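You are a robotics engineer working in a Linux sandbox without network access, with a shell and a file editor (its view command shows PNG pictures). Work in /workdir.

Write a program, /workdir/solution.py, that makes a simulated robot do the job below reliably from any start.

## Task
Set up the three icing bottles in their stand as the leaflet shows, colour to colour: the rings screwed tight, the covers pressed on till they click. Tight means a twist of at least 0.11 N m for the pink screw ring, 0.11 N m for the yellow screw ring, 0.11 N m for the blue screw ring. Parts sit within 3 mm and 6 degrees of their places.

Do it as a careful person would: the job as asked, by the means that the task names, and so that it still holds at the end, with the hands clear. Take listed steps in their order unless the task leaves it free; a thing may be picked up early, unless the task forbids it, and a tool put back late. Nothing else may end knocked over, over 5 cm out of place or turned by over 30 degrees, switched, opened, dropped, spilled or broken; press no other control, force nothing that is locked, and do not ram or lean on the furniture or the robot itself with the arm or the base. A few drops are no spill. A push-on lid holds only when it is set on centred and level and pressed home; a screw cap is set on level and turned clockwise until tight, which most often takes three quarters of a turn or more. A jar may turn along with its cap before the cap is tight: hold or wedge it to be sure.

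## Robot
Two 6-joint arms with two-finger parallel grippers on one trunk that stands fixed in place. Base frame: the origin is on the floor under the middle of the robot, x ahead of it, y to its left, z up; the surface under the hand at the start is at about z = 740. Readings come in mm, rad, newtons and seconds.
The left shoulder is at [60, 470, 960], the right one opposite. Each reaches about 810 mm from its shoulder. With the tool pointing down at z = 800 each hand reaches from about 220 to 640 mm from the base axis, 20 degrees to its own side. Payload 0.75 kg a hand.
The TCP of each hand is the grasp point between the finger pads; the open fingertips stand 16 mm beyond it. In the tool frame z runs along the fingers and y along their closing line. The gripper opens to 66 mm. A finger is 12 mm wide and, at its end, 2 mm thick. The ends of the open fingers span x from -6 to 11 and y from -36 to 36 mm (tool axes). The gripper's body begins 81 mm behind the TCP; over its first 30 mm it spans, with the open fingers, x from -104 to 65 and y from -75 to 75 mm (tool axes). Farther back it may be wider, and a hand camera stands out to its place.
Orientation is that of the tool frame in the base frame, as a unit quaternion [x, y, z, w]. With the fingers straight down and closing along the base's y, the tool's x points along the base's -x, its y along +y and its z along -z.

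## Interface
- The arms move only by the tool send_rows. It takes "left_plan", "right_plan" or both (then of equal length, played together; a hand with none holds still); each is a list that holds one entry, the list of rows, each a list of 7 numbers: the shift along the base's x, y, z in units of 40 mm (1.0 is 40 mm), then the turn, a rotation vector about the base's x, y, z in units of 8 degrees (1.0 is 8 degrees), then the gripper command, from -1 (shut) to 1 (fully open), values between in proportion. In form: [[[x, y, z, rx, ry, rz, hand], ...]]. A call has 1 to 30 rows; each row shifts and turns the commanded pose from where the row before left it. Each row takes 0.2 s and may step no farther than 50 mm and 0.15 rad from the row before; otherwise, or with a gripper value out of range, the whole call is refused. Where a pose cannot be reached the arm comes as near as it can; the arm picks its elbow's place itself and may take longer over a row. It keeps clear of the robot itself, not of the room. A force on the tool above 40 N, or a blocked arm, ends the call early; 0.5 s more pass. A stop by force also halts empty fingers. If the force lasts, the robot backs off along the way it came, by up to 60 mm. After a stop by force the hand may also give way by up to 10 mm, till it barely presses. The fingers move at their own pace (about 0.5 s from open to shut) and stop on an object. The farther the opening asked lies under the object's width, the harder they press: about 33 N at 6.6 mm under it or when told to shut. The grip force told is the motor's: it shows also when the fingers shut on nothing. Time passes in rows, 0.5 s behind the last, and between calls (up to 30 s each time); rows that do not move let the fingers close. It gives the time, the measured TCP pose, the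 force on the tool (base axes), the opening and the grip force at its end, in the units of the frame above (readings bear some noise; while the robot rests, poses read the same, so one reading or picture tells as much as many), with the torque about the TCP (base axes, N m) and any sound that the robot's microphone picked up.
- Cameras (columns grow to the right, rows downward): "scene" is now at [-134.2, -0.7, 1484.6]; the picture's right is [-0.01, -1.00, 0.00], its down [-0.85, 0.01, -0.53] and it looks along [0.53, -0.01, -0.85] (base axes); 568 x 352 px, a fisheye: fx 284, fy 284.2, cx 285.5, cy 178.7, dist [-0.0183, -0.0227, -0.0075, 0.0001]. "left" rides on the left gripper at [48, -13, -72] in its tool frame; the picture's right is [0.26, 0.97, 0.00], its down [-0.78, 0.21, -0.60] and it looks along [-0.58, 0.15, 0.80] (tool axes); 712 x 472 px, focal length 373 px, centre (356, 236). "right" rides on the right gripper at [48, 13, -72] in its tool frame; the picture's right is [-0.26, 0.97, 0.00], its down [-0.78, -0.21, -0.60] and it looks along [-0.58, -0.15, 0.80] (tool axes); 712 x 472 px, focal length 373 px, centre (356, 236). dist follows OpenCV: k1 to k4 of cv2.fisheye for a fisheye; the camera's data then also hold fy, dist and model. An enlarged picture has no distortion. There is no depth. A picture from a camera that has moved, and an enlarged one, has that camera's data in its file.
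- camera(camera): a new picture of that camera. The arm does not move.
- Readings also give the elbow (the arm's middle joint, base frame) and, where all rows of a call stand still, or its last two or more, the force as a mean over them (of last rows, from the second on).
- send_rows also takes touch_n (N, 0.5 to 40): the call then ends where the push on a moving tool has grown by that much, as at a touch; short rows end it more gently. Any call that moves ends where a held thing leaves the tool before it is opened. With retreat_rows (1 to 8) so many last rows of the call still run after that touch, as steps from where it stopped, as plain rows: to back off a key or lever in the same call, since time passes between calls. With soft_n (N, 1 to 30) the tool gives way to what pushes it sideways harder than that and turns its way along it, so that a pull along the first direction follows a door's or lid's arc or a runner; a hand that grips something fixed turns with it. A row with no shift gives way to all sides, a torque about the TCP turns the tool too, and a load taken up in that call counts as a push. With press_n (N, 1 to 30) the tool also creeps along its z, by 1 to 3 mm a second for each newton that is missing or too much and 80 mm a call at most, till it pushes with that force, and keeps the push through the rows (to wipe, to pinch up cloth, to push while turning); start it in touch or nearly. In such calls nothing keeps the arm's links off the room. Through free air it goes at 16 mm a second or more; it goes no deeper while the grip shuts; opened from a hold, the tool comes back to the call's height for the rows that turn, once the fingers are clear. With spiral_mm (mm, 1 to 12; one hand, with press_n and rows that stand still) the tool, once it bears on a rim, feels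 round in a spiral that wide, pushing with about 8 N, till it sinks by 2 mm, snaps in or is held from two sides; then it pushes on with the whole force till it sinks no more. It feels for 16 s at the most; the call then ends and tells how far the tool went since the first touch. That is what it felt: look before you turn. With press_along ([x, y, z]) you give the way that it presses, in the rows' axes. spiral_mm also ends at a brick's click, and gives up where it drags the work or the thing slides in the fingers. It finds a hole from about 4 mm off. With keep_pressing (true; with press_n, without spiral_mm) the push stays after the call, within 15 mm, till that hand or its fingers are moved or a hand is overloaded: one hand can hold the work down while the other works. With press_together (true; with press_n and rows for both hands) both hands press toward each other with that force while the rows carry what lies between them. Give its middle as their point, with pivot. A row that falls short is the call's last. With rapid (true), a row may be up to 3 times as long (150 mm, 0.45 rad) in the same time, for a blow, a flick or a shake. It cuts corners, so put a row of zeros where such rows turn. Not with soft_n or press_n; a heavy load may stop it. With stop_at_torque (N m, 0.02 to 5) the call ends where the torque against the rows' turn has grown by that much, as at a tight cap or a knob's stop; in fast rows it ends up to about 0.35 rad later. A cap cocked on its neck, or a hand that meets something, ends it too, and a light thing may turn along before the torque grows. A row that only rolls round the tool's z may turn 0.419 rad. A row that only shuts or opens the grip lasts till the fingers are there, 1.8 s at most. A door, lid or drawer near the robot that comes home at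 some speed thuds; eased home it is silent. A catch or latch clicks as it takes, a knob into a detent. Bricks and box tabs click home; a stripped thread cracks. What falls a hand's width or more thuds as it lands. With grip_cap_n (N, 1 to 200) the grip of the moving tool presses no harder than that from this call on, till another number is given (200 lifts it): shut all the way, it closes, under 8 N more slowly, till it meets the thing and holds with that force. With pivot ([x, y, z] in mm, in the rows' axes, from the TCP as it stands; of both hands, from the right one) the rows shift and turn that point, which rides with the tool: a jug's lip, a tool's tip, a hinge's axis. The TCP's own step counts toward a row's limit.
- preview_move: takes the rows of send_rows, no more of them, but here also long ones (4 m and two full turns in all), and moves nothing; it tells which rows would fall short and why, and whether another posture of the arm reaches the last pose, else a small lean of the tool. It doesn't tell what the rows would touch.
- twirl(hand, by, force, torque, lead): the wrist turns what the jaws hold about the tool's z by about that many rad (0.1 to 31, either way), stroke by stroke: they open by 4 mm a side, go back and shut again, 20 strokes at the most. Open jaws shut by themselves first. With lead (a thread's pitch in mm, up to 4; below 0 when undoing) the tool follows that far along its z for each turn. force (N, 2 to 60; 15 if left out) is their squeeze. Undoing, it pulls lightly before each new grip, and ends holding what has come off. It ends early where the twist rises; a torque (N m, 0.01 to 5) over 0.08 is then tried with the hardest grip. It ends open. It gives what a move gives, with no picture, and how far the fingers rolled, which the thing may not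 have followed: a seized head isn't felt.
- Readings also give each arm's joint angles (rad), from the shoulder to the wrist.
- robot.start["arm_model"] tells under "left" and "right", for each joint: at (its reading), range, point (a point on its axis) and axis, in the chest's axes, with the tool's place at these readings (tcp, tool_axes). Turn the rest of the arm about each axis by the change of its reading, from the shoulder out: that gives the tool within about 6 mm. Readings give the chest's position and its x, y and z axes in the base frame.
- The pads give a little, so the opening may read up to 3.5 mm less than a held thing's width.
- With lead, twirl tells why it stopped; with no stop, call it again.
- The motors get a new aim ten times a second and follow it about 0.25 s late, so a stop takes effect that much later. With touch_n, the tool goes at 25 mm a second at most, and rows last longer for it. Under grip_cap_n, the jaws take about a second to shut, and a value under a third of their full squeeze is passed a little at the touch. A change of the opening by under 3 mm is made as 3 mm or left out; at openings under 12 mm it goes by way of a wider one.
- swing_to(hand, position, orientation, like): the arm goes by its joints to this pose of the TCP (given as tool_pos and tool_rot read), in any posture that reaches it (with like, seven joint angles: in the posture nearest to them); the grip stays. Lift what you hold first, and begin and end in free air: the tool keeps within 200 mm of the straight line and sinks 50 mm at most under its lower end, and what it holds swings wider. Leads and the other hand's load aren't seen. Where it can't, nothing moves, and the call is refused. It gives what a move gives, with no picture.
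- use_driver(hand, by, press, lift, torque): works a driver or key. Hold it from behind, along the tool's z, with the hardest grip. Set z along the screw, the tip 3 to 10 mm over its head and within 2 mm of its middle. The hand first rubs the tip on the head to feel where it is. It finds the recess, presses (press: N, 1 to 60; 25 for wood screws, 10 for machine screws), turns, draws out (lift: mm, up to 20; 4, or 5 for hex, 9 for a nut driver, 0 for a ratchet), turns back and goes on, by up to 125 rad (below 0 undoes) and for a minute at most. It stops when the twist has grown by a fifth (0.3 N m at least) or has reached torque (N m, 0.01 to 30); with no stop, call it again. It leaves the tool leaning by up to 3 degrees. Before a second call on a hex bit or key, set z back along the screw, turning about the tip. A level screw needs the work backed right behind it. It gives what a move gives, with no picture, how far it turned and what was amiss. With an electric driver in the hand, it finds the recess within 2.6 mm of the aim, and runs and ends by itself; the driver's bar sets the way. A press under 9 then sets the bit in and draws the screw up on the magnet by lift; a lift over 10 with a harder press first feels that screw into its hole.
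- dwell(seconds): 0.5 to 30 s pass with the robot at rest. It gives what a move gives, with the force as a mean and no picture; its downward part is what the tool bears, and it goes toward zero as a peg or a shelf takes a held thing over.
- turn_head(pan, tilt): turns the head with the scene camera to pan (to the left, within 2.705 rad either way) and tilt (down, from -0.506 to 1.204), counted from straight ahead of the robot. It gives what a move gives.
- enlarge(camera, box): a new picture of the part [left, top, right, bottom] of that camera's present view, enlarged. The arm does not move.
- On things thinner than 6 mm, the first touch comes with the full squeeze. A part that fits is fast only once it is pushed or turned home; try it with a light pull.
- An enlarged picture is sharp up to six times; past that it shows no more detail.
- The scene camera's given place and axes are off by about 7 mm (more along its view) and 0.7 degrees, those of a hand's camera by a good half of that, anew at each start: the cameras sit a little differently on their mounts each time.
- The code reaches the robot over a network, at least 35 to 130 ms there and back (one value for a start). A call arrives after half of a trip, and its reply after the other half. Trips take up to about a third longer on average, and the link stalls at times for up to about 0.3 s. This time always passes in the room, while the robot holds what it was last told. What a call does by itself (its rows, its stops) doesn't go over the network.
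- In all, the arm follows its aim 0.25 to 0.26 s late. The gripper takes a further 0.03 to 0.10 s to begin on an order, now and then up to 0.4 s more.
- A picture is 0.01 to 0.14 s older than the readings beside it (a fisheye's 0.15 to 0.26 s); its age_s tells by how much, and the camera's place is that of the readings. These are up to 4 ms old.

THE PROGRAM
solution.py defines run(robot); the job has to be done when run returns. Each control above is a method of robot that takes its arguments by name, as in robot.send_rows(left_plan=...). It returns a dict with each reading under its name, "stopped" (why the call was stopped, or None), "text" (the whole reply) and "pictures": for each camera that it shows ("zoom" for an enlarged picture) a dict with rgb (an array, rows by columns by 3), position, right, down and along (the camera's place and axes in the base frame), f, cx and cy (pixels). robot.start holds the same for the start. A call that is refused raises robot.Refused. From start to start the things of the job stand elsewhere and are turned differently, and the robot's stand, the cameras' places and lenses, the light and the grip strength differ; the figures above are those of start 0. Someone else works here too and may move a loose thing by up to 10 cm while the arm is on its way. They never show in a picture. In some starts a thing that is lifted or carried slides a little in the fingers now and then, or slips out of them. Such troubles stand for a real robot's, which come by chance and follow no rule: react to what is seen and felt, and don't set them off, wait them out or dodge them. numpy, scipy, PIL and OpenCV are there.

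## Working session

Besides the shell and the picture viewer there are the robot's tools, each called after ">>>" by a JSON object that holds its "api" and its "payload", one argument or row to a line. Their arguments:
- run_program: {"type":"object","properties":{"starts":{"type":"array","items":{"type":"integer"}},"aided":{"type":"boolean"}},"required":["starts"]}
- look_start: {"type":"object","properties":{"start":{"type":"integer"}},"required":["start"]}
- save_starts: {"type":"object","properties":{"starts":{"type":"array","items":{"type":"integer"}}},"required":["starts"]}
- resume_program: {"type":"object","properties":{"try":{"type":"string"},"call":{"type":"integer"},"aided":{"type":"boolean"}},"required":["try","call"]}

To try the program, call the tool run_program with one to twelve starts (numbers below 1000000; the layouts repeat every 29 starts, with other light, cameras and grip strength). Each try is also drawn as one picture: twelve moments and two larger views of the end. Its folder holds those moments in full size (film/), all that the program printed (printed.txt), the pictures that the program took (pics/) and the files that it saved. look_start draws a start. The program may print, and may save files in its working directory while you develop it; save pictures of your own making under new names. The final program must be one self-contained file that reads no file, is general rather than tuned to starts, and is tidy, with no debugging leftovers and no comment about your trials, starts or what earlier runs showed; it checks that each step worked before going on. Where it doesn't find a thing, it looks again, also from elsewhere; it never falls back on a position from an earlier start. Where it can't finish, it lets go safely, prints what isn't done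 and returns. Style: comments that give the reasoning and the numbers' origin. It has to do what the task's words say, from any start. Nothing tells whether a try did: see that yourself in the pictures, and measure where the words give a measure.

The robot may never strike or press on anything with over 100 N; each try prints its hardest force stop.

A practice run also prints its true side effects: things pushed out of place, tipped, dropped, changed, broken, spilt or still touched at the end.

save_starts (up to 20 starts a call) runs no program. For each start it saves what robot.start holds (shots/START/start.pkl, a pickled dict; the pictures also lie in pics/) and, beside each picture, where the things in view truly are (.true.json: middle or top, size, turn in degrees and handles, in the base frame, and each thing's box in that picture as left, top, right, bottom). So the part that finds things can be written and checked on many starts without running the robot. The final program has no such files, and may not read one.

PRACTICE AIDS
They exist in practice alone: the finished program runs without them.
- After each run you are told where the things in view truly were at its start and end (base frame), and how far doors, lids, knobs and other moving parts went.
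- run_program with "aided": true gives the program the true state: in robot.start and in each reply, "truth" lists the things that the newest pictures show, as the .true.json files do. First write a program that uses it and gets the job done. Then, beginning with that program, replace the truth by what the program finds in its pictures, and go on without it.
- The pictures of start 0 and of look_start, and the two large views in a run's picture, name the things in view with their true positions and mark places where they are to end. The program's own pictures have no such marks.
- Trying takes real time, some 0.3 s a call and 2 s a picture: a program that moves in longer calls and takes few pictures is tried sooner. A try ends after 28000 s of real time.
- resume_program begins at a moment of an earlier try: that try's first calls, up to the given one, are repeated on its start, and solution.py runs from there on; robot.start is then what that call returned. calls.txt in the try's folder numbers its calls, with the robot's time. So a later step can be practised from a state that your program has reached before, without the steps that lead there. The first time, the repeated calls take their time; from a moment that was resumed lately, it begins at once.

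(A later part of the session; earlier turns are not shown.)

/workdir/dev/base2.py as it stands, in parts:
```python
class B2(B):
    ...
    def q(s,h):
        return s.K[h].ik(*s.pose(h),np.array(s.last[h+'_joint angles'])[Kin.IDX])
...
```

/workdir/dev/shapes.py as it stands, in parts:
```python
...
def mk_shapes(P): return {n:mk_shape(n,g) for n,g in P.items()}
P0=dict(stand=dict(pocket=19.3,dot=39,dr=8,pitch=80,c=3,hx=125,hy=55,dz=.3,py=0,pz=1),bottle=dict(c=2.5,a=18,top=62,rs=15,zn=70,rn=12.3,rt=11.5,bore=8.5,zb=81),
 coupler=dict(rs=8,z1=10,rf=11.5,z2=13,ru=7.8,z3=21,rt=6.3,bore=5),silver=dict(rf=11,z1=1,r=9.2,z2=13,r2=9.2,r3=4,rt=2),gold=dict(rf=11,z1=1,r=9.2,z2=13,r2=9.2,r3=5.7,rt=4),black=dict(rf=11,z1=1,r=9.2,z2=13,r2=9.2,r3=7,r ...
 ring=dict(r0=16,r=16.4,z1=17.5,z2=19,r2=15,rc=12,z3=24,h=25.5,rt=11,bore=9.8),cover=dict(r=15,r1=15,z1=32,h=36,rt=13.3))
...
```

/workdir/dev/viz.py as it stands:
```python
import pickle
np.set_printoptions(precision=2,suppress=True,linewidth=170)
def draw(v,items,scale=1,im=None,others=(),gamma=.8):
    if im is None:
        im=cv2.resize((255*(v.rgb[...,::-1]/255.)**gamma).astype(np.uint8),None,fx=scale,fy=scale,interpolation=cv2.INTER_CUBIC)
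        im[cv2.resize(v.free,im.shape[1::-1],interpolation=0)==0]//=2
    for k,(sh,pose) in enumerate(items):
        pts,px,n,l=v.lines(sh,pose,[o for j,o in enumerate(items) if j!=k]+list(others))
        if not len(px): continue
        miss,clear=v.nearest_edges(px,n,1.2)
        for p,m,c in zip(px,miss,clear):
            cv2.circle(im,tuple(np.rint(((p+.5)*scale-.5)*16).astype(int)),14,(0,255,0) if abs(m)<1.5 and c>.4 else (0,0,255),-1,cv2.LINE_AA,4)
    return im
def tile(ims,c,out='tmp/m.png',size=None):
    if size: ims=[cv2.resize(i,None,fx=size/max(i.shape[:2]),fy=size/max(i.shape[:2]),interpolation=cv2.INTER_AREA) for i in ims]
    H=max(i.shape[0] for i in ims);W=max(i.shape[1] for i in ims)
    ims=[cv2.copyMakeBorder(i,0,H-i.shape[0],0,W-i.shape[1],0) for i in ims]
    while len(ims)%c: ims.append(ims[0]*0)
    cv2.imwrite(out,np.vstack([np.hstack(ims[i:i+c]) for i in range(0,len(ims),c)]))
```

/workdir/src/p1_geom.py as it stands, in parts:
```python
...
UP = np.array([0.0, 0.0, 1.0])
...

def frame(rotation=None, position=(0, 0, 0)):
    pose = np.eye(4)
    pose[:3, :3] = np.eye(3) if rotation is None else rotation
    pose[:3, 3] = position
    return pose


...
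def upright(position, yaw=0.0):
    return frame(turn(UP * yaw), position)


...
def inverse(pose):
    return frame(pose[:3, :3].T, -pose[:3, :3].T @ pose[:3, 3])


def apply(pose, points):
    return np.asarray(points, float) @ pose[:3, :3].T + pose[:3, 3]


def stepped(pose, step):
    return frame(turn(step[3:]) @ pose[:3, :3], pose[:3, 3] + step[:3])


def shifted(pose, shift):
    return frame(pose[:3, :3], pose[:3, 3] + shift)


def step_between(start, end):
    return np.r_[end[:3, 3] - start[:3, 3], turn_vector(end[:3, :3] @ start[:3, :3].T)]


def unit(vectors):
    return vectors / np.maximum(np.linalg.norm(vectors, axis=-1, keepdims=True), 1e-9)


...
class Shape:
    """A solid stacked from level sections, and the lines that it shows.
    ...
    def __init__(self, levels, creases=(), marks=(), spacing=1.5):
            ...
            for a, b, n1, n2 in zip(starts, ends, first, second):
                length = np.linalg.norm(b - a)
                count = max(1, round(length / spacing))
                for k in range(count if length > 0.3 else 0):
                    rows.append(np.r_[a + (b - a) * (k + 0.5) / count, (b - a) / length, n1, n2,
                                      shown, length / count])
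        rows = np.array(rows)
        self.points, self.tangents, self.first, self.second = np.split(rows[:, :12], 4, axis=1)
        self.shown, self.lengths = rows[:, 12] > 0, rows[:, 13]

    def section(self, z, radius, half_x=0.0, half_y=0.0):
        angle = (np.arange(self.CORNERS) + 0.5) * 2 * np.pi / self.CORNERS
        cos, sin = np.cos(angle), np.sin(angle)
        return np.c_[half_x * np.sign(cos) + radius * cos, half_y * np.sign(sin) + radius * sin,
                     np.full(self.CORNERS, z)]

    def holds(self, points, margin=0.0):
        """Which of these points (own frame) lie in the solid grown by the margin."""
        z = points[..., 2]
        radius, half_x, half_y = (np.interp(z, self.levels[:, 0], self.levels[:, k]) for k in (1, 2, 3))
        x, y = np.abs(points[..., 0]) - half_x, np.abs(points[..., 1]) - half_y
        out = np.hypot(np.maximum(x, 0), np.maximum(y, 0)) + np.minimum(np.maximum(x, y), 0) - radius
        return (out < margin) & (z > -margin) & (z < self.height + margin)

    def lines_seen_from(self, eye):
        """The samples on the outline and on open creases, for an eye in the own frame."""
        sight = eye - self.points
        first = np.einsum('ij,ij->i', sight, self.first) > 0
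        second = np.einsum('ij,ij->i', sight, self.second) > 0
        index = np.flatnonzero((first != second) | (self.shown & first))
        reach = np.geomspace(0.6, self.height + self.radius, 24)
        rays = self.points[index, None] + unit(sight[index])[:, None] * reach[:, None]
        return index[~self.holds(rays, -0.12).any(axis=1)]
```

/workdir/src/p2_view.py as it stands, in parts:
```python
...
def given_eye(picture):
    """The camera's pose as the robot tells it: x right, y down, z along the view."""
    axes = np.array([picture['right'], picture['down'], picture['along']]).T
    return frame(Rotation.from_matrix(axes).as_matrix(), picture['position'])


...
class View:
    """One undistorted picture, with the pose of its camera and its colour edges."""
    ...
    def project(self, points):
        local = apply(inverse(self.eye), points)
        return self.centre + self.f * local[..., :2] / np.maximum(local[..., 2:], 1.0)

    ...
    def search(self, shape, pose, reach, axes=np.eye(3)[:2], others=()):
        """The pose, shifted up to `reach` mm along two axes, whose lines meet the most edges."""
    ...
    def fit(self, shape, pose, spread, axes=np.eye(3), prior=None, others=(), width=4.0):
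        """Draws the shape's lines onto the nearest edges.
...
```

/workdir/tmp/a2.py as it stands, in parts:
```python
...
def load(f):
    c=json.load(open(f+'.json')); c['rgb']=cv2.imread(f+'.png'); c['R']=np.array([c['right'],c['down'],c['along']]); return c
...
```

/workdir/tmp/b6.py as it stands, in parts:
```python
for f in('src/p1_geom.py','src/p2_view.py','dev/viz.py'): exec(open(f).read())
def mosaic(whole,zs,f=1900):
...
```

View /workdir/tmp/m.png

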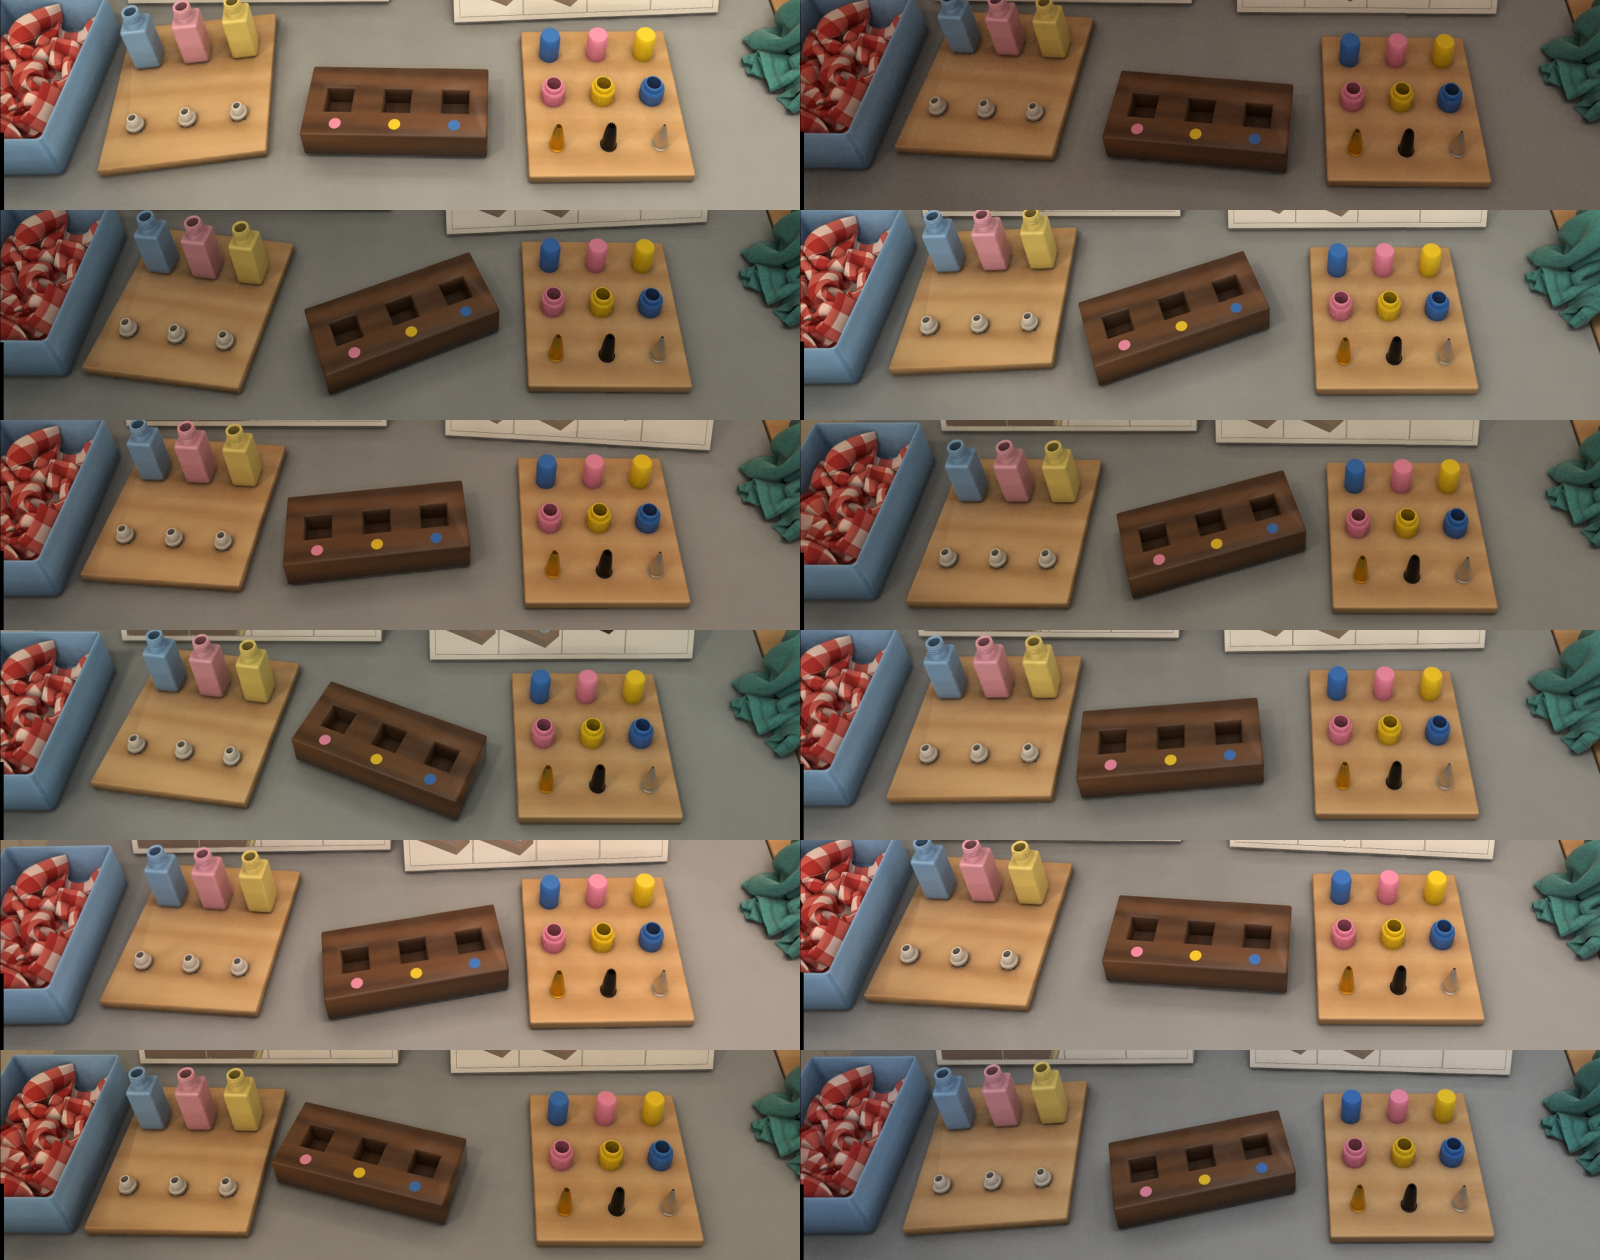

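View /workdir/tmp/m2.png

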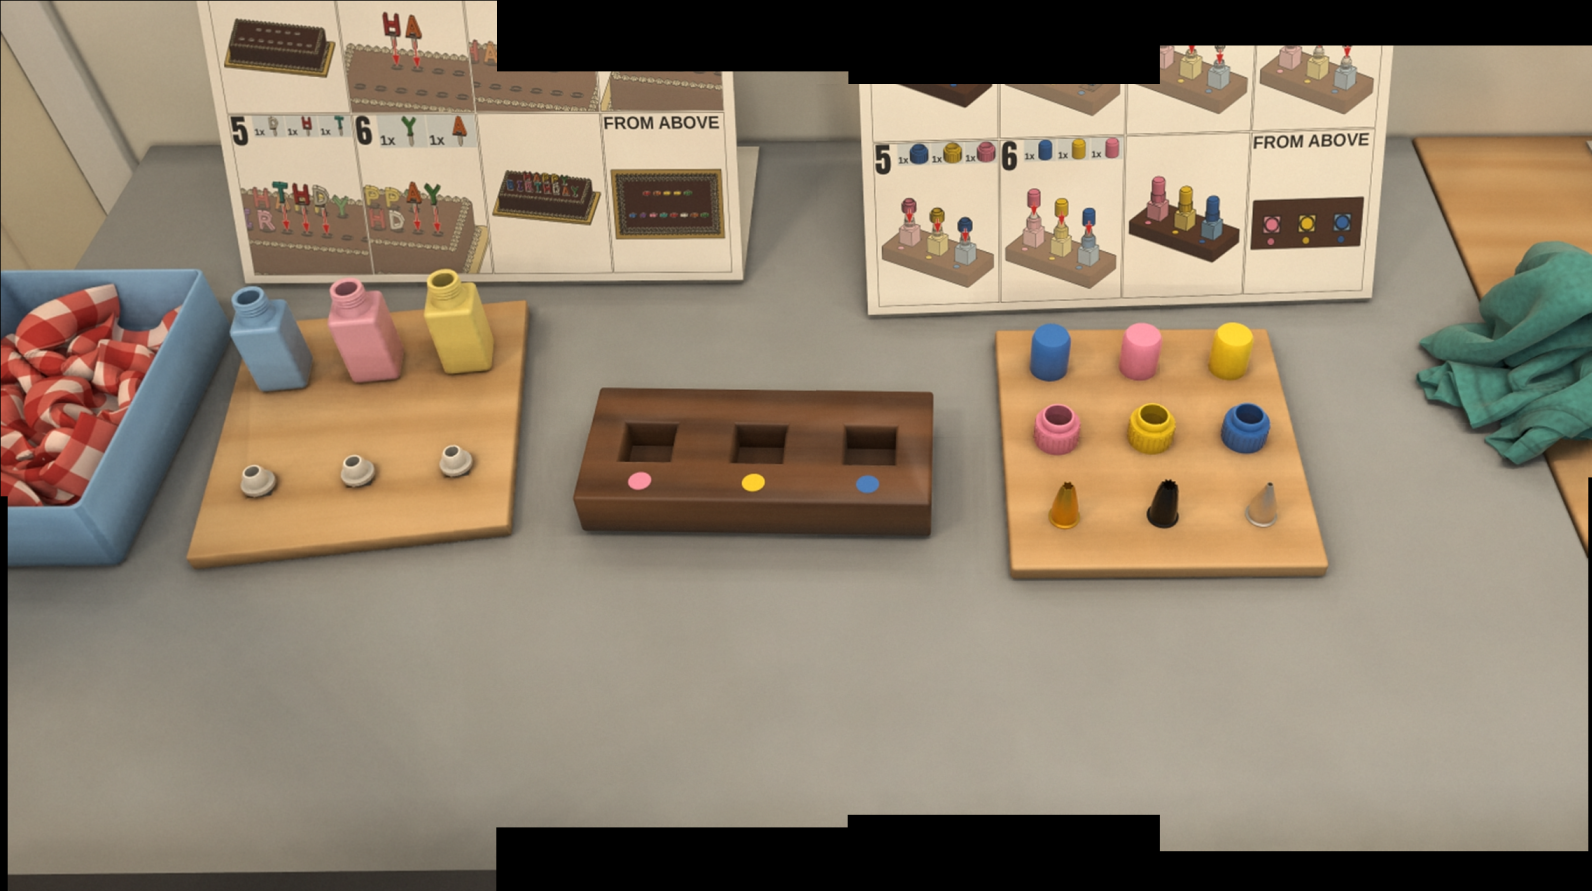

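```bash
cd /workdir && cat > tmp/b7.py <<'E'
exec(open('tmp/b6.py').read().split("if __name__")[0]); exec(open('dev/shapes.py').read())
import json
P=pickle.load(open('tmp/P.pkl','rb')); P['cover']=P0['cover']; P['bottle'].update(c=3,top=64); S=mk_shapes(P)
def truth_things(s):
    T=json.load(open(f'shots/{s%29}/pics/000_scene.true.json'))['things']
    import re
    d=pickle.load(open(f'runs/009_start{s}/survey.pkl','rb'))
    out={}
    for f in('scene','left','right'):
        for t in json.load(open(f'shots/{s%29}/pics/000_{f}.true.json'))['things']: out[t['name']]=t
    y=np.radians(out['pink icing bottle']['yaw']); L=[]
    for n,t in out.items():
        k='stand' if 'stand' in n else 'bottle' if 'icing bottle' in n else 'ring' if 'ring' in n else 'cover' if 'cover' in n else n.split()[0] if n.endswith('nozzle') else None
        if k: L.append((n,k,upright(t['centre'][:2]+[t['foot_top_z'][0]],np.radians(t['yaw']))))
        if k=='bottle': L.append(('coupler','coupler',upright(np.r_[np.array(t['centre'][:2])+115*np.array([np.sin(y),-np.cos(y)]),747])))
    return d,L
if __name__=='__main__':
  C={}
  for s in(1,2,3,4,6,7,8,9,10,11,12,13):
    d,L=truth_things(s); m=mosaic(d['scene'],d['z']); v=View(m,given_eye(m)); im=cv2.GaussianBlur(v.rgb.astype(np.float32),(0,0),1.5)
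    def col(p):
        px=np.rint(v.project(p)).astype(int); return im[px[:,1],px[:,0]]
    g=np.median(col(np.array([[x,y,740] for x in range(280,400,20) for y in range(-300,400,40)])),axis=0); print(s,g,end=' ')
    def add(n,p):
        c=np.log((col(p)+3)/(g+3)); C.setdefault(n,[]).append(np.c_[c.mean(1),c[:,0]-c[:,1],c[:,1]-c[:,2]])
    for n,k,p in L:
        p=v.search(S[k],p,25); f=v.fit(S[k],p,[9,9,.1,.001,.001,.03]); p=f.pose
        if f.support<.6: print(n,round(f.support,2),end=';')
        if k=='stand':
            add('stand',apply(p,[(x,y,40) for x in(-110,-40,40,110) for y in(-40,0,40)]))
            for c,x in zip(('pink','yellow','blue'),(-80,0,80)): add(c+' dot',apply(p,[(x,-39,40)]))
        else:
            H=S[k].height; r=np.interp(np.linspace(.1,.8,6)*H,S[k].levels[:,0],S[k].levels[:,1]+S[k].levels[:,2])
            add(n,np.array([p[:3,3]+(-.8*rr,y*rr,z) for z,rr in zip(np.linspace(.1 if k!='coupler' else .5,.8,6)*H,r) for y in(-.5,0,.5)]))
            add('board',np.array([[p[0,3]-25,p[1,3]+y,754] for y in(-25,25)]))
    print()
  for n in sorted(C):
    c=np.vstack(C[n]); q=np.percentile(c,[3,50,97],axis=0); print(f'{n:22s} L',q[:,0],'r-g',q[:,1],'g-b',q[:,2])
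E
python3 tmp/b7.py
```

```text
1 [170.09 161.59 145.72] 
2 [106.04  95.19  85.49] yellow nozzle cover 0.55;
3 [113.77 110.26 100.09] 
4 [145.23 140.23 128.26] yellow nozzle cover 0.56;blue nozzle cover 0.58;
6 [129.74 119.57 105.79] bottle stand 0.58;
7 [121.58 114.98 102.98] yellow nozzle cover 0.6;blue nozzle cover 0.58;
8 [128.53 126.21 114.85] yellow nozzle cover 0.59;
9 [139.52 134.26 124.68] 
10 [166.27 152.03 139.06] 
11 [162.72 151.98 141.08] 
12 [135.51 125.38 109.76] 
13 [130.82 129.98 127.56] bottle stand 0.54;yellow nozzle cover 0.53;blue nozzle cover 0.52;
black nozzle           L [-2.01 -1.79 -1.5 ] r-g [0.06 0.26 0.33] g-b [0.01 0.35 0.49]
blue dot               L [-0.28 -0.26 -0.25] r-g [-0.53 -0.51 -0.49] g-b [-0.51 -0.49 -0.46]
blue icing bottle      L [-0.32 -0.16 -0.01] r-g [-0.27 -0.21 -0.16] g-b [-0.24 -0.19 -0.16]
blue nozzle cover      L [-0.8  -0.59 -0.47] r-g [-0.59 -0.43 -0.26] g-b [-0.53 -0.48 -0.41]
blue screw ring        L [-0.79 -0.63 -0.46] r-g [-0.65 -0.41 -0.24] g-b [-0.56 -0.47 -0.4 ]
board                  L [-0.28 -0.06  0.03] r-g [0.21 0.25 0.28] g-b [0.31 0.35 0.39]
coupler                L [-0.09  0.05  0.18] r-g [0.04 0.06 0.08] g-b [0.04 0.06 0.09]
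gold nozzle            L [-1.18 -0.97 -0.84] r-g [0.28 0.46 0.51] g-b [1.31 1.89 2.49]
pink dot               L [0.13 0.16 0.16] r-g [0.47 0.51 0.52] g-b [-0.21 -0.2  -0.18]
pink icing bottle      L [-0.22 -0.05  0.09] r-g [0.34 0.38 0.42] g-b [-0.13 -0.07 -0.04]
pink nozzle cover      L [-0.41 -0.17  0.02] r-g [0.53 0.57 0.61] g-b [-0.2  -0.17 -0.11]
pink screw ring        L [-0.42 -0.21  0.02] r-g [0.54 0.58 0.62] g-b [-0.23 -0.17 -0.11]
silver nozzle          L [-0.33 -0.28 -0.24] r-g [0.06 0.19 0.24] g-b [0.04 0.22 0.33]
stand                  L [-0.9  -0.74 -0.57] r-g [0.28 0.34 0.37] g-b [0.2  0.3  0.37]
yellow dot             L [-0.15 -0.13 -0.11] r-g [0.15 0.17 0.18] g-b [1.28 1.34 1.4 ]
yellow icing bottle    L [-0.27 -0.1   0.04] r-g [0.1  0.14 0.19] g-b [0.56 0.61 0.65]
yellow nozzle cover    L [-0.79 -0.54 -0.35] r-g [0.17 0.22 0.26] g-b [1.44 1.66 1.83]
yellow screw ring      L [-0.77 -0.6  -0.35] r-g [0.19 0.23 0.28] g-b [1.52 1.7  1.95]
```

```bash
cd /workdir && python3 - <<'E'
s=open('src/p1_geom.py').read()
s=s.replace('''def unit(vectors):''','''def carry(origin, point):
    """The matrix that restates a step about the origin as a step about the point."""
    matrix = np.eye(6)
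    matrix[:3, 3:] = np.cross(np.eye(3), np.asarray(point) - origin).T
    return matrix


def both(rotation):
    """The matrix that turns both halves of a step."""
    return np.kron(np.eye(2), rotation)


def variances(spread):
    return np.diag(np.square(np.asarray(spread, float)))


def unit(vectors):''')
s=s.replace('''        reach = np.geomspace(0.6, self.height + self.radius, 24)
        rays = self.points[index, None] + unit(sight[index])[:, None] * reach[:, None]
        return index[~self.holds(rays, -0.12).any(axis=1)]
''','''        reach = np.geomspace(0.6, self.height + self.radius, 24)
        rays = self.points[index, None] + unit(sight[index])[:, None] * reach[:, None]
        rays[..., 2] += 1.5 * self.marked[index, None]      # a mark may lie a little sunk
        return index[~self.holds(rays, -0.12).any(axis=1)]

    def face_seen_from(self, eye):
        """Points on the side that faces an eye (own frame), well inside the outline."""
        towards = np.arctan2(eye[1], eye[0])
        points = []
        for z in np.linspace(0.15, 0.8, 5) * self.height:
            ring = self.section(z, *(np.interp(z, self.levels[:, 0], self.levels[:, k]) for k in (1, 2, 3)))
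            for aside in (-0.6, 0, 0.6):
                way = np.array([np.cos(towards + aside), np.sin(towards + aside), 0])
                points.append(UP * z + 0.85 * np.max(ring @ way) * way)
        return np.array(points)
''')
s=s.replace('''        self.shown, self.lengths = rows[:, 12] > 0, rows[:, 13]
''','''        self.shown, self.lengths = rows[:, 12] > 0, rows[:, 13]
        self.marked = np.all(self.first == self.second, axis=1) & self.shown
''')
open('src/p1_geom.py','w').write(s)
E
cat > src/p2_view.py <<'E'


# ---------------------------------------------------------------- pictures

def given_eye(picture):
    """The camera's pose as the robot tells it: x right, y down, z along the view."""
    axes = np.array([picture['right'], picture['down'], picture['along']]).T
    return frame(Rotation.from_matrix(axes).as_matrix(), picture['position'])


def stitched(zooms, f):
    """Enlargements from one standpoint, joined into one picture of focal length f."""
    axes = given_eye(zooms[0])[:3, :3]
    warps, corners = [], []
    for zoom in zooms:
        lens = np.array([[zoom['f'], 0, zoom['cx'] - 0.5], [0, zoom['f'], zoom['cy'] - 0.5], [0, 0, 1]])
        warps.append(np.diag([f, f, 1.0]) @ axes.T @ given_eye(zoom)[:3, :3] @ np.linalg.inv(lens))
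        box = np.array([[0, 0], [1, 0], [0, 1], [1, 1.0]]) * zoom['rgb'].shape[1::-1]
        corners.extend(cv2.perspectiveTransform(box[None], warps[-1])[0])
    left, top = np.floor(np.min(corners, axis=0))
    width, height = (np.max(corners, axis=0) - (left, top)).astype(int)
    rgb = np.full((height, width, 3), np.median(zooms[0]['rgb']), np.uint8)
    for zoom, warp in zip(zooms, warps):
        cv2.warpPerspective(zoom['rgb'], np.array([[1, 0, -left], [0, 1, -top], [0, 0, 1]]) @ warp,
                            (width, height), rgb, cv2.INTER_LINEAR, cv2.BORDER_TRANSPARENT)
    return dict(zooms[0], rgb=rgb, f=f, cx=0.5 - left, cy=0.5 - top)


def sampled(image, pixels):
    """The image's values at pixels of any array shape."""
    flat = pixels.reshape(-1, 2).astype(np.float32)
    block = np.pad(flat, ((0, -len(flat) % 1024), (0, 0))).reshape(-1, 1024, 2)
    values = cv2.remap(image, block, None, cv2.INTER_LINEAR).reshape((-1,) + image.shape[2:])
    return values[:len(flat)].reshape(pixels.shape[:-1] + image.shape[2:])


class Fit:
    """A shape matched to a picture."""

    def __init__(self, pose, support, length, information):
        self.pose = pose
        self.support = support          # share of the visible lines that lie on an edge
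        self.length = length            # mm of line in view
        self.information = information  # inverse covariance of a step, from the picture alone


class View:
    """One undistorted picture, with the pose of its camera and its colour edges."""

    def __init__(self, picture, eye, grey=None):
        self.rgb = np.ascontiguousarray(picture['rgb'])
        self.size = np.array(self.rgb.shape[1::-1])
        self.f = picture['f']
        self.centre = np.array([picture['cx'], picture['cy']]) - 0.5
        self.eye = eye
        self.grey = grey                                      # how the bare table looks
        self.free = np.ones(self.rgb.shape[:2], np.uint8)     # 0 where fingers hide the view
        # On logarithms an edge counts the same in any light and colour cast.
        # Changes of colour weigh more than changes of brightness, which
        # shadows also make.
        opponent = np.array([[0.33, 0.33, 0.33], [1.2, -1.2, 0], [0.5, 0.5, -1]], np.float32)
        self.smooth = cv2.GaussianBlur(self.rgb.astype(np.float32), (0, 0), 0.9)
        tones = cv2.transform(np.log(self.smooth + 0.35 * float(np.median(self.rgb[::3, ::3]))), opponent)
        self.slopes = [cv2.Scharr(tones, cv2.CV_32F, dx, 1 - dx, scale=1 / 32) for dx in (1, 0)]
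        self.grain = max(float(np.median(np.linalg.norm(self.slopes[0][::3, ::3], axis=2))), 0.002)
        self.edge_maps = {}

    def project(self, points):
        local = apply(inverse(self.eye), points)
        return self.centre + self.f * local[..., :2] / np.maximum(local[..., 2:], 1.0)

    def scale_at(self, point):
        """Pixels per mm."""
        return self.f / max(apply(inverse(self.eye), point)[2], 30.0)

    def is_open(self, pixels):
        """Which pixels lie in the picture and not on a finger."""
        inside = np.all((pixels > 2) & (pixels < self.size - 3), axis=-1)
        at = np.clip(np.rint(pixels), 0, self.size - 1).astype(int)
        return inside & (self.free[at[..., 1], at[..., 0]] > 0)

    def sees(self, points, others=()):
        """Which points show in the picture, given other things as (shape, pose)."""
        eye = self.eye[:3, 3]
        seen = self.is_open(self.project(points)) & ((points - eye) @ self.eye[:3, 2] > 20)
        for shape, pose in others:
            middle = apply(pose, UP * shape.height / 2)
            size = np.hypot(shape.radius, shape.height / 2) + 1
            ways = unit(eye - points)
            nearest = np.sum((middle - points) * ways, axis=1)
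            close = seen & (np.linalg.norm(points + nearest[:, None] * ways - middle, axis=1) < size)
            if close.any():
                reach = np.maximum(nearest[close, None] + np.linspace(-size, size, 48), 1.0)
                rays = apply(inverse(pose), points[close, None] + ways[close, None] * reach[..., None])
                seen[close] = ~shape.holds(rays, np.where(reach > 5, 0.8, -0.1)).any(axis=1)
        return seen

    def lines(self, shape, pose, others=()):
        """The shape's visible line samples: points, pixels, normals in the picture, lengths."""
        index = shape.lines_seen_from(apply(inverse(pose), self.eye[:3, 3]))
        index = index[self.sees(apply(pose, shape.points[index]), others)]
        points = apply(pose, shape.points[index])
        pixels = self.project(points)
        along = self.project(points + 0.05 * shape.tangents[index] @ pose[:3, :3].T) - pixels
        return points, pixels, unit(along)[:, ::-1] * (1, -1), shape.lengths[index]

    def face(self, shape, pose, others=()):
        points = apply(pose, shape.face_seen_from(apply(inverse(pose), self.eye[:3, 3])))
        return points[self.sees(points, others)]

    def likeness(self, paint, points):
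        """How well the picture's colour at each point matches the paint, from 0 to 1."""
        logs = np.log((sampled(self.smooth, self.project(points)) + 3) / (self.grey + 3))
        colours = logs @ np.array([[1 / 3, 1 / 3, 1 / 3], [1, -1, 0], [0, 1, -1]]).T
        low, high = np.array(paint).T
        outside = np.maximum(np.maximum(low - colours, colours - high), 0) / (0.25, 0.05, 0.07)
        return np.exp(-0.5 * np.sum(outside ** 2, axis=-1))

    def paint_share(self, paint, shape, pose, others=()):
        points = self.face(shape, pose, others)
        return self.likeness(paint, points).mean() if len(points) else 0.0

    def edge_strength(self, pixels, normals):
        """The colour slope across each line less half that along it, in units of the grain.

        `pixels` holds a row of trial places for each of the normals.
        """
        dx, dy = (sampled(slope, pixels) for slope in self.slopes)
        nx, ny = (normals[:, k, None, None].astype(np.float32) for k in (0, 1))
        across = np.linalg.norm(dx * nx + dy * ny, axis=2)
        along = np.linalg.norm(dx * ny - dy * nx, axis=2)
        return np.maximum(across - 0.5 * along, 0) / self.grain * self.is_open(pixels)

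    def edge_near(self, pixels, reach):
        """How clear an edge lies within `reach` pixels of each place, from 0 to 1."""
        if reach not in self.edge_maps:
            square = sum(np.einsum('ijk,ijk->ij', slope, slope) for slope in self.slopes) / self.grain ** 2
            self.edge_maps[reach] = cv2.dilate(square / (square + 50), np.ones((2 * reach + 1,) * 2))
        return sampled(self.edge_maps[reach], pixels)

    def nearest_edges(self, pixels, normals, width):
        """For each line sample: how far along its normal the edge lies, and how clear it is."""
        offsets = np.linspace(-2.5 * width, 2.5 * width, 31)
        strength = self.edge_strength(pixels[:, None] + normals[:, None] * offsets[:, None], normals)
        before, peak, after = strength[:, :-2], strength[:, 1:-1], strength[:, 2:]
        merit = ((peak >= before) & (peak > after)) * peak / (peak + 8) \
            * np.exp(-0.5 * (offsets[1:-1] / width) ** 2)
        row, best = np.arange(len(pixels)), merit.argmax(axis=1)
        before, peak, after = before[row, best], peak[row, best], after[row, best]
        fine = np.clip(0.5 * (after - before) / np.maximum(2 * peak - before - after, 1e-6), -1, 1)
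        clear = peak ** 2 / (peak ** 2 + 9) * (merit[row, best] > 0)
        return offsets[best + 1] + fine * (offsets[1] - offsets[0]), clear

    def pixel_shift(self, points, normals, origin):
        """How far each sample moves along its normal for a step about the origin."""
        local = apply(inverse(self.eye), points)
        depth = local[:, 2:]
        pull = np.c_[normals, -np.sum(normals * local[:, :2], axis=1, keepdims=True) / depth] \
            * self.f / depth @ self.eye[:3, :3].T
        return np.c_[pull, np.cross(points - origin, pull)]

    def candidates(self, shape, paint, pose, reach, count):
        """Level shifts of the pose, up to `reach` mm along x and y, with the paint inside and edges around."""
        eye = apply(inverse(pose), self.eye[:3, 3])
        face = apply(pose, shape.face_seen_from(eye))
        outline = apply(pose, shape.points[shape.lines_seen_from(eye)])
        outline = outline[np.linspace(0, len(outline) - 1, 24).astype(int)]
        xs, ys = (np.arange(-r, r + 1, 3.0) for r in np.broadcast_to(reach, 2))
        shifts = np.stack(np.meshgrid(xs, ys, [0.0], indexing='ij'), axis=-1)[:, :, 0]
        score = self.likeness(paint, face[len(face) // 2] + shifts)
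        likely = score > 0.05
        places = shifts[likely][:, None]
        if not len(places):
            return []
        slack = int(np.ceil(1.5 * self.scale_at(pose[:3, 3])))
        score[~likely] = 0
        score[likely] = self.likeness(paint, face + places).mean(axis=1) \
            * self.edge_near(self.project(outline + places), slack).mean(axis=1)
        peaks = (score >= cv2.dilate(score, np.ones((5, 5)))) & (score > 0.15)
        best = np.argsort(-score[peaks])[:count]
        return [shifted(pose, shift) for shift in shifts[peaks][best]]

    def search(self, shape, pose, reach, axes=np.eye(3)[:2], others=()):
        """The pose, shifted up to `reach` mm along two axes, whose lines meet the most edges."""
        points, pixels, normals, lengths = self.lines(shape, pose, others)
        if len(points) < 10:
            return pose
        few = slice(None, None, 1 + len(points) // 130)
        pitch = 1.8 / self.scale_at(points.mean(axis=0))
        ticks = np.linspace(-reach, reach, min(2 * int(reach / pitch) + 3, 61))
        shifts = np.array(list(itertools.product(ticks, ticks))) @ axes
        strength = self.edge_strength(self.project(points[few, None] + shifts), normals[few])
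        score = lengths[few] @ (strength ** 2 / (strength ** 2 + 16))
        score *= 1 - 0.1 * np.sum(shifts ** 2, axis=1) / reach ** 2
        return shifted(pose, shifts[score.argmax()])

    def fit(self, shape, pose, covariance, others=(), width=4.0):
        """Draws the shape's lines onto the nearest edges, by a step of about this covariance."""
        prior, stiffness = pose, np.linalg.inv(covariance)
        for width in np.geomspace(width, 1.2, 8):
            points, pixels, normals, lengths = self.lines(shape, pose, others)
            if len(points) < 8:
                return Fit(pose, 0.0, 0.0, np.zeros((6, 6)))
            miss, clear = self.nearest_edges(pixels, normals, width)
            rows = self.pixel_shift(points, normals, pose[:3, 3])
            away = step_between(pose, prior)
            step = np.zeros(6)
            for _ in range(3):
                # Neighbouring samples err together: about 4 mm of line count
                # as one reading that is good to half a pixel.
                weight = lengths * clear / (1 + ((miss - rows @ step) / (0.6 * width)) ** 2) ** 2
                information = rows.T @ (rows * weight[:, None])
                step = np.linalg.solve(information + stiffness, rows.T @ (weight * miss) + stiffness @ away)
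            pose = stepped(pose, step)
        support = lengths @ (clear * (np.abs(miss - rows @ step) < 1.5)) / lengths.sum()
        return Fit(pose, support, lengths.sum(), information)
E
cat > src/p3_things.py <<'E'


# ---------------------------------------------------------------- the things of the job
# Sizes are in mm and were measured on enlarged pictures of the parts.

TABLE = 740.0           # the task's height of the table
BOARD = TABLE + 14      # the top of the two boards that the parts are laid out on
COLOURS = ('pink', 'yellow', 'blue')
NOZZLE_OF = {'pink': 'silver', 'yellow': 'gold', 'blue': 'black'}       # the leaflet's step 4
POCKET_X = {'pink': -80.0, 'yellow': 0.0, 'blue': 80.0}     # along the stand, as its dots show
DOT_Y = -39.0


def rounded_box(half_x, half_y, height, radius):
    x, y = half_x - radius, half_y - radius
    return [(0, 0.1, x, y), (0.3 * radius, 0.7 * radius, x, y), (radius, radius, x, y),
            (height - radius, radius, x, y), (height - 0.3 * radius, 0.7 * radius, x, y), (height, 0.1, x, y)]


def nozzle(shoulder, at_28, tip, creases=()):
    return Shape([(0, 11), (0.8, 11), (0.81, 9.2), (shoulder, 9.1), (28, at_28), (34, tip)], creases, spacing=1)


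STAND = Shape(rounded_box(125, 55, 40, 3), spacing=3,
              marks=[(x, DOT_Y, 40.3, 8) for x in POCKET_X.values()]
              + [(x, 0, 39, 0.1, 19.3, 19.3) for x in POCKET_X.values()])
DOT = Shape([(0, 8), (0.3, 8)])
BOTTLE = Shape(rounded_box(18, 18, 64, 3) + [(64.01, 14), (69, 11.9), (80.5, 11.9), (82, 11.3)],
               creases=[9], marks=[(0, 0, 81, 8.5)], spacing=2)
COUPLER = Shape([(0, 8), (10, 8), (10.01, 11.5), (13, 11.5), (13.01, 7.8), (21, 7.8), (24, 6.25)],
                creases=[3], marks=[(0, 0, 24, 4.85)], spacing=1)
NOZZLES = {'silver': nozzle(11, 3.8, 1.9, creases=[2]), 'gold': nozzle(12, 5.8, 3.9), 'black': nozzle(12.4, 7.1, 5.4)}
RING = Shape([(0, 16.2), (3, 16.4), (16.8, 16.4), (18.9, 15.4), (18.91, 11.8), (24.4, 11.8), (25.2, 11.1)],
             marks=[(0, 0, 25.2, 9.8)])
COVER = Shape([(0, 15), (32, 15), (36, 13.3)], creases=[2])

# A paint is a box of colours relative to the bare table, in natural logarithms:
# brightness, red over green, green over blue. Lit and shaded sides both fit in.
PLASTIC = {'pink': ((-0.7, 0.3), (0.42, 0.7), (-0.28, -0.05)),
           'yellow': ((-1.0, 0.0), (0.1, 0.29), (1.0, 2.3)),
           'blue': ((-1.0, 0.0), (-0.75, -0.2), (-0.62, -0.35))}
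PALE = {'pink': ((-0.5, 0.3), (0.26, 0.46), (-0.15, 0.02)),
        'yellow': ((-0.5, 0.3), (0.06, 0.19), (0.48, 0.8)),
        'blue': ((-0.6, 0.2), (-0.33, -0.12), (-0.28, -0.1))}
METAL = {'silver': ((-0.7, 0.1), (0.0, 0.24), (0.0, 0.33)),
         'gold': ((-1.5, -0.5), (0.2, 0.55), (1.0, 2.8)),
         'black': ((-3.0, -1.4), (-0.1, 0.4), (-0.1, 0.55))}
WHITE = ((-0.3, 0.5), (-0.02, 0.11), (-0.02, 0.14))
WALNUT = ((-1.5, -0.4), (0.2, 0.45), (0.12, 0.45))


class Placed:
    """A pose that the belief may correct."""

    def __init__(self, pose=None):
        self.pose = pose

    def correct(self, step):
        self.pose = stepped(self.pose, step)


class Thing(Placed):
    """A part of the set. Its pose is that of the middle of its underside."""

    def __init__(self, name, shape, paint, levels=(BOARD, TABLE)):
        super().__init__()
        self.name, self.shape, self.paint = name, shape, paint
        self.levels = levels        # the heights at which it may stand loose
        self.round = not shape.levels[:, 2].any()


class Belief:
    """How unsure the poses and the calibration are, and how their errors go together.

    This is a Kalman filter. Each member has six errors. A measurement is
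    described by links: for each member a matrix that takes its errors to the
    measured step.
    """

    def __init__(self):
        self.slots = {}
        self.covariance = np.zeros((0, 0))

    def fade(self, member, keep, spread):
        """Keeps a share of what is known of the member and adds new doubt."""
        if member not in self.slots:
            self.slots[member] = slice(len(self.covariance), len(self.covariance) + 6)
            self.covariance = np.pad(self.covariance, (0, 6))
        slot = self.slots[member]
        self.covariance[slot] *= keep
        self.covariance[:, slot] *= keep
        self.covariance[slot, slot] += variances(spread)

    def rows(self, links):
        rows = np.zeros((6, len(self.covariance)))
        for member, matrix in links.items():
            rows[:, self.slots[member]] = matrix
        return rows

    def doubt(self, links):
        rows = self.rows(links)
        return rows @ self.covariance @ rows.T

    def weight(self, links, information):
        """The inverse covariance of a measured step; the information may be singular."""
        return information @ np.linalg.inv(np.eye(6) + self.doubt(links) @ information)

    def learn(self, links, miss, information):
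        shared = self.covariance @ self.rows(links).T
        gain = shared @ self.weight(links, information)
        self.covariance -= gain @ shared.T
        self.covariance = (self.covariance + self.covariance.T) / 2
        for member, slot in self.slots.items():
            member.correct(gain[slot] @ miss)
E
cat > dev/viz.py <<'E'
import pickle
np.set_printoptions(precision=2,suppress=True,linewidth=170)
def draw(v,items,scale=1,im=None,others=(),gamma=.8):
    if im is None:
        im=cv2.resize((255*(v.rgb[...,::-1]/255.)**gamma).astype(np.uint8),None,fx=scale,fy=scale,interpolation=cv2.INTER_CUBIC)
        m=cv2.resize(v.free,im.shape[1::-1],interpolation=0)==0; im[m]=im[m]//2+np.array([50,0,0],np.uint8)
    for k,(sh,pose) in enumerate(items):
        pts,px,n,l=v.lines(sh,pose,[o for j,o in enumerate(items) if j!=k and hasattr(o[0],'holds')]+list(others))
        if not len(px): continue
        miss,clear=v.nearest_edges(px,n,1.2)
        for p,m,c in zip(px,miss,clear):
            cv2.circle(im,tuple(np.rint(((p+.5)*scale-.5)*16).astype(int)),14,(0,255,0) if abs(m)<1.5 and c>.4 else (0,0,255),-1,cv2.LINE_AA,4)
    return im
def tile(ims,c,out='tmp/m.png',size=None):
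    if size: ims=[cv2.resize(i,None,fx=size/max(i.shape[:2]),fy=size/max(i.shape[:2]),interpolation=cv2.INTER_AREA) for i in ims]
    H=max(i.shape[0] for i in ims);W=max(i.shape[1] for i in ims)
    ims=[cv2.copyMakeBorder(i,0,H-i.shape[0],0,W-i.shape[1],0) for i in ims]
    while len(ims)%c: ims.append(ims[0]*0)
    cv2.imwrite(out,np.vstack([np.hstack(ims[i:i+c]) for i in range(0,len(ims),c)]))
E
cat > tmp/b8.py <<'E'
for f in('src/p1_geom.py','src/p2_view.py','src/p3_things.py','dev/viz.py'): exec(open(f).read())
src=open('tmp/b7.py').read(); import json,time; exec(src[src.index('def truth_things'):src.index('if __name__')])
TH=[Thing(c+' dot',DOT,PLASTIC[c],(780,)) for c in COLOURS]+[Thing(c+' icing bottle',BOTTLE,PALE[c]) for c in COLOURS]+[Thing('coupler',COUPLER,WHITE,(747,740))]+[Thing(n+' nozzle',NOZZLES[n],METAL[n]) for n in NOZZLES]+[Thing(c+' screw ring',RING,PLASTIC[c]) for c in COLOURS]+[Thing(c+' nozzle cover',COVER,PLASTIC[c]) for c in COLOURS]
R={}
for s in(1,2,3,6,12,13):
    d,L=truth_things(s); m=stitched([d['z'][4]]+d['z'],1900); v=View(m,given_eye(m))
    v.grey=np.median(sampled(v.smooth,v.project(np.array([[x,y,740] for x in range(280,400,20) for y in range(-300,400,40)]))),axis=0)
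    t0=time.time()
    for th in TH:
        res=[]
        for c in v.candidates(th.shape,th.paint,upright([500,100,th.levels[0]]),(260,520),8):
            fs=[v.fit(th.shape,v.search(th.shape,c@upright([0,0,0],y),5),variances([3,3,3,.01,.01,.2]),width=3) for y in ([0] if th.round else np.radians([-30,0,30]))]
            f=max(fs,key=lambda f:f.support); res.append((f.support,v.paint_share(th.paint,th.shape,f.pose),f.pose))
        tr=[p for n,k,p in L if n==th.name] or [p@upright([POCKET_X[th.name.split()[0]],-39,40]) for n,k,p in L if k=='stand']
        ok=[min(np.linalg.norm((r[2]-p)[:2,3]) for p in tr)<25 for r in res]
        good=sorted([r for r,o in zip(res,ok) if o],key=lambda r:-r[0]*r[1])[:len(tr)]; bad=max([r[0]*r[1] for r,o in zip(res,ok) if not o]+[0])
        R.setdefault(th.name,[]).append(f"{good[-1][0]:.2f}*{good[-1][1]:.2f}/{bad:.2f}" if len(good)==len(tr) else f'MISS/{bad:.2f}')
    print(s,round(time.time()-t0,1),v.grain)
for n in R: print(f'{n:20s}',*R[n])
E
python3 tmp/b8.py
```

```text
Traceback (most recent call last):
  File "/workdir/tmp/b8.py", line 6, in <module>
    d,L=truth_things(s); m=stitched([d['z'][4]]+d['z'],1900); v=View(m,given_eye(m))
        ^^^^^^^^^^^^
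NameError: name 'truth_things' is not defined
```

```bash
cd /workdir && sed -i "s/src.index('if __name__')/src.rindex('if __name__')/" tmp/b8.py && python3 tmp/b8.py
```

```text
1 3.2 0.002288577612489462
2 3.1 0.0061403242871165276
3 2.9 0.0035499753430485725
6 3.2 0.002997810021042824
12 3.2 0.0028287877794355154
13 3.1 0.004175265319645405
pink dot             1.00*1.00/0.94 0.99*1.00/0.94 1.00*1.00/0.85 1.00*1.00/0.97 1.00*1.00/0.58 1.00*1.00/0.99
yellow dot           1.00*1.00/0.56 0.99*1.00/0.49 1.00*1.00/0.69 1.00*1.00/0.69 1.00*1.00/0.55 1.00*1.00/0.52
blue dot             1.00*1.00/0.47 0.99*1.00/0.49 1.00*1.00/0.48 1.00*1.00/0.68 1.00*1.00/0.50 1.00*1.00/0.42
pink icing bottle    0.93*0.99/0.35 0.88*0.96/0.31 0.94*0.98/0.38 0.91*1.00/0.28 0.95*0.98/0.18 0.78*0.95/0.22
yellow icing bottle  0.96*1.00/0.24 0.89*1.00/0.25 0.94*1.00/0.19 0.93*1.00/0.23 0.92*1.00/0.20 0.84*0.99/0.17
blue icing bottle    0.93*0.88/0.29 0.81*0.91/0.32 0.91*0.97/0.44 0.91*0.96/0.33 0.88*0.95/0.29 0.77*0.87/0.28
coupler              0.78*0.80/0.47 0.75*0.80/0.40 0.81*0.80/0.45 0.80*0.81/0.42 0.79*0.80/0.46 0.78*0.80/0.46
silver nozzle        0.96*1.00/0.63 0.70*0.99/0.50 0.84*1.00/0.54 0.93*0.99/0.60 0.90*1.00/0.53 MISS/0.51
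gold nozzle          0.91*1.00/0.44 0.94*1.00/0.42 0.90*1.00/0.31 0.93*1.00/0.46 0.94*1.00/0.33 0.91*1.00/0.44
black nozzle         0.96*1.00/0.37 0.87*0.96/0.32 0.92*1.00/0.29 0.93*1.00/0.34 0.94*1.00/0.34 0.72*1.00/0.37
pink screw ring      0.79*1.00/0.45 0.92*1.00/0.47 0.92*1.00/0.47 0.96*1.00/0.41 0.96*1.00/0.46 0.94*1.00/0.44
yellow screw ring    0.83*1.00/0.45 0.86*1.00/0.34 0.90*1.00/0.39 0.90*1.00/0.35 0.89*1.00/0.39 0.85*1.00/0.42
blue screw ring      0.89*1.00/0.45 0.94*1.00/0.40 0.93*1.00/0.39 0.93*1.00/0.48 0.92*1.00/0.42 0.87*1.00/0.42
pink nozzle cover    0.97*1.00/0.42 0.90*1.00/0.42 0.97*1.00/0.49 0.97*1.00/0.52 0.97*1.00/0.43 0.95*1.00/0.42
yellow nozzle cover  0.97*1.00/0.41 0.67*1.00/0.28 0.79*1.00/0.38 0.93*1.00/0.37 0.90*1.00/0.41 0.64*1.00/0.42
blue nozzle cover    0.96*1.00/0.36 0.90*1.00/0.31 0.95*1.00/0.30 0.96*1.00/0.31 0.85*1.00/0.35 0.64*1.00/0.30
```

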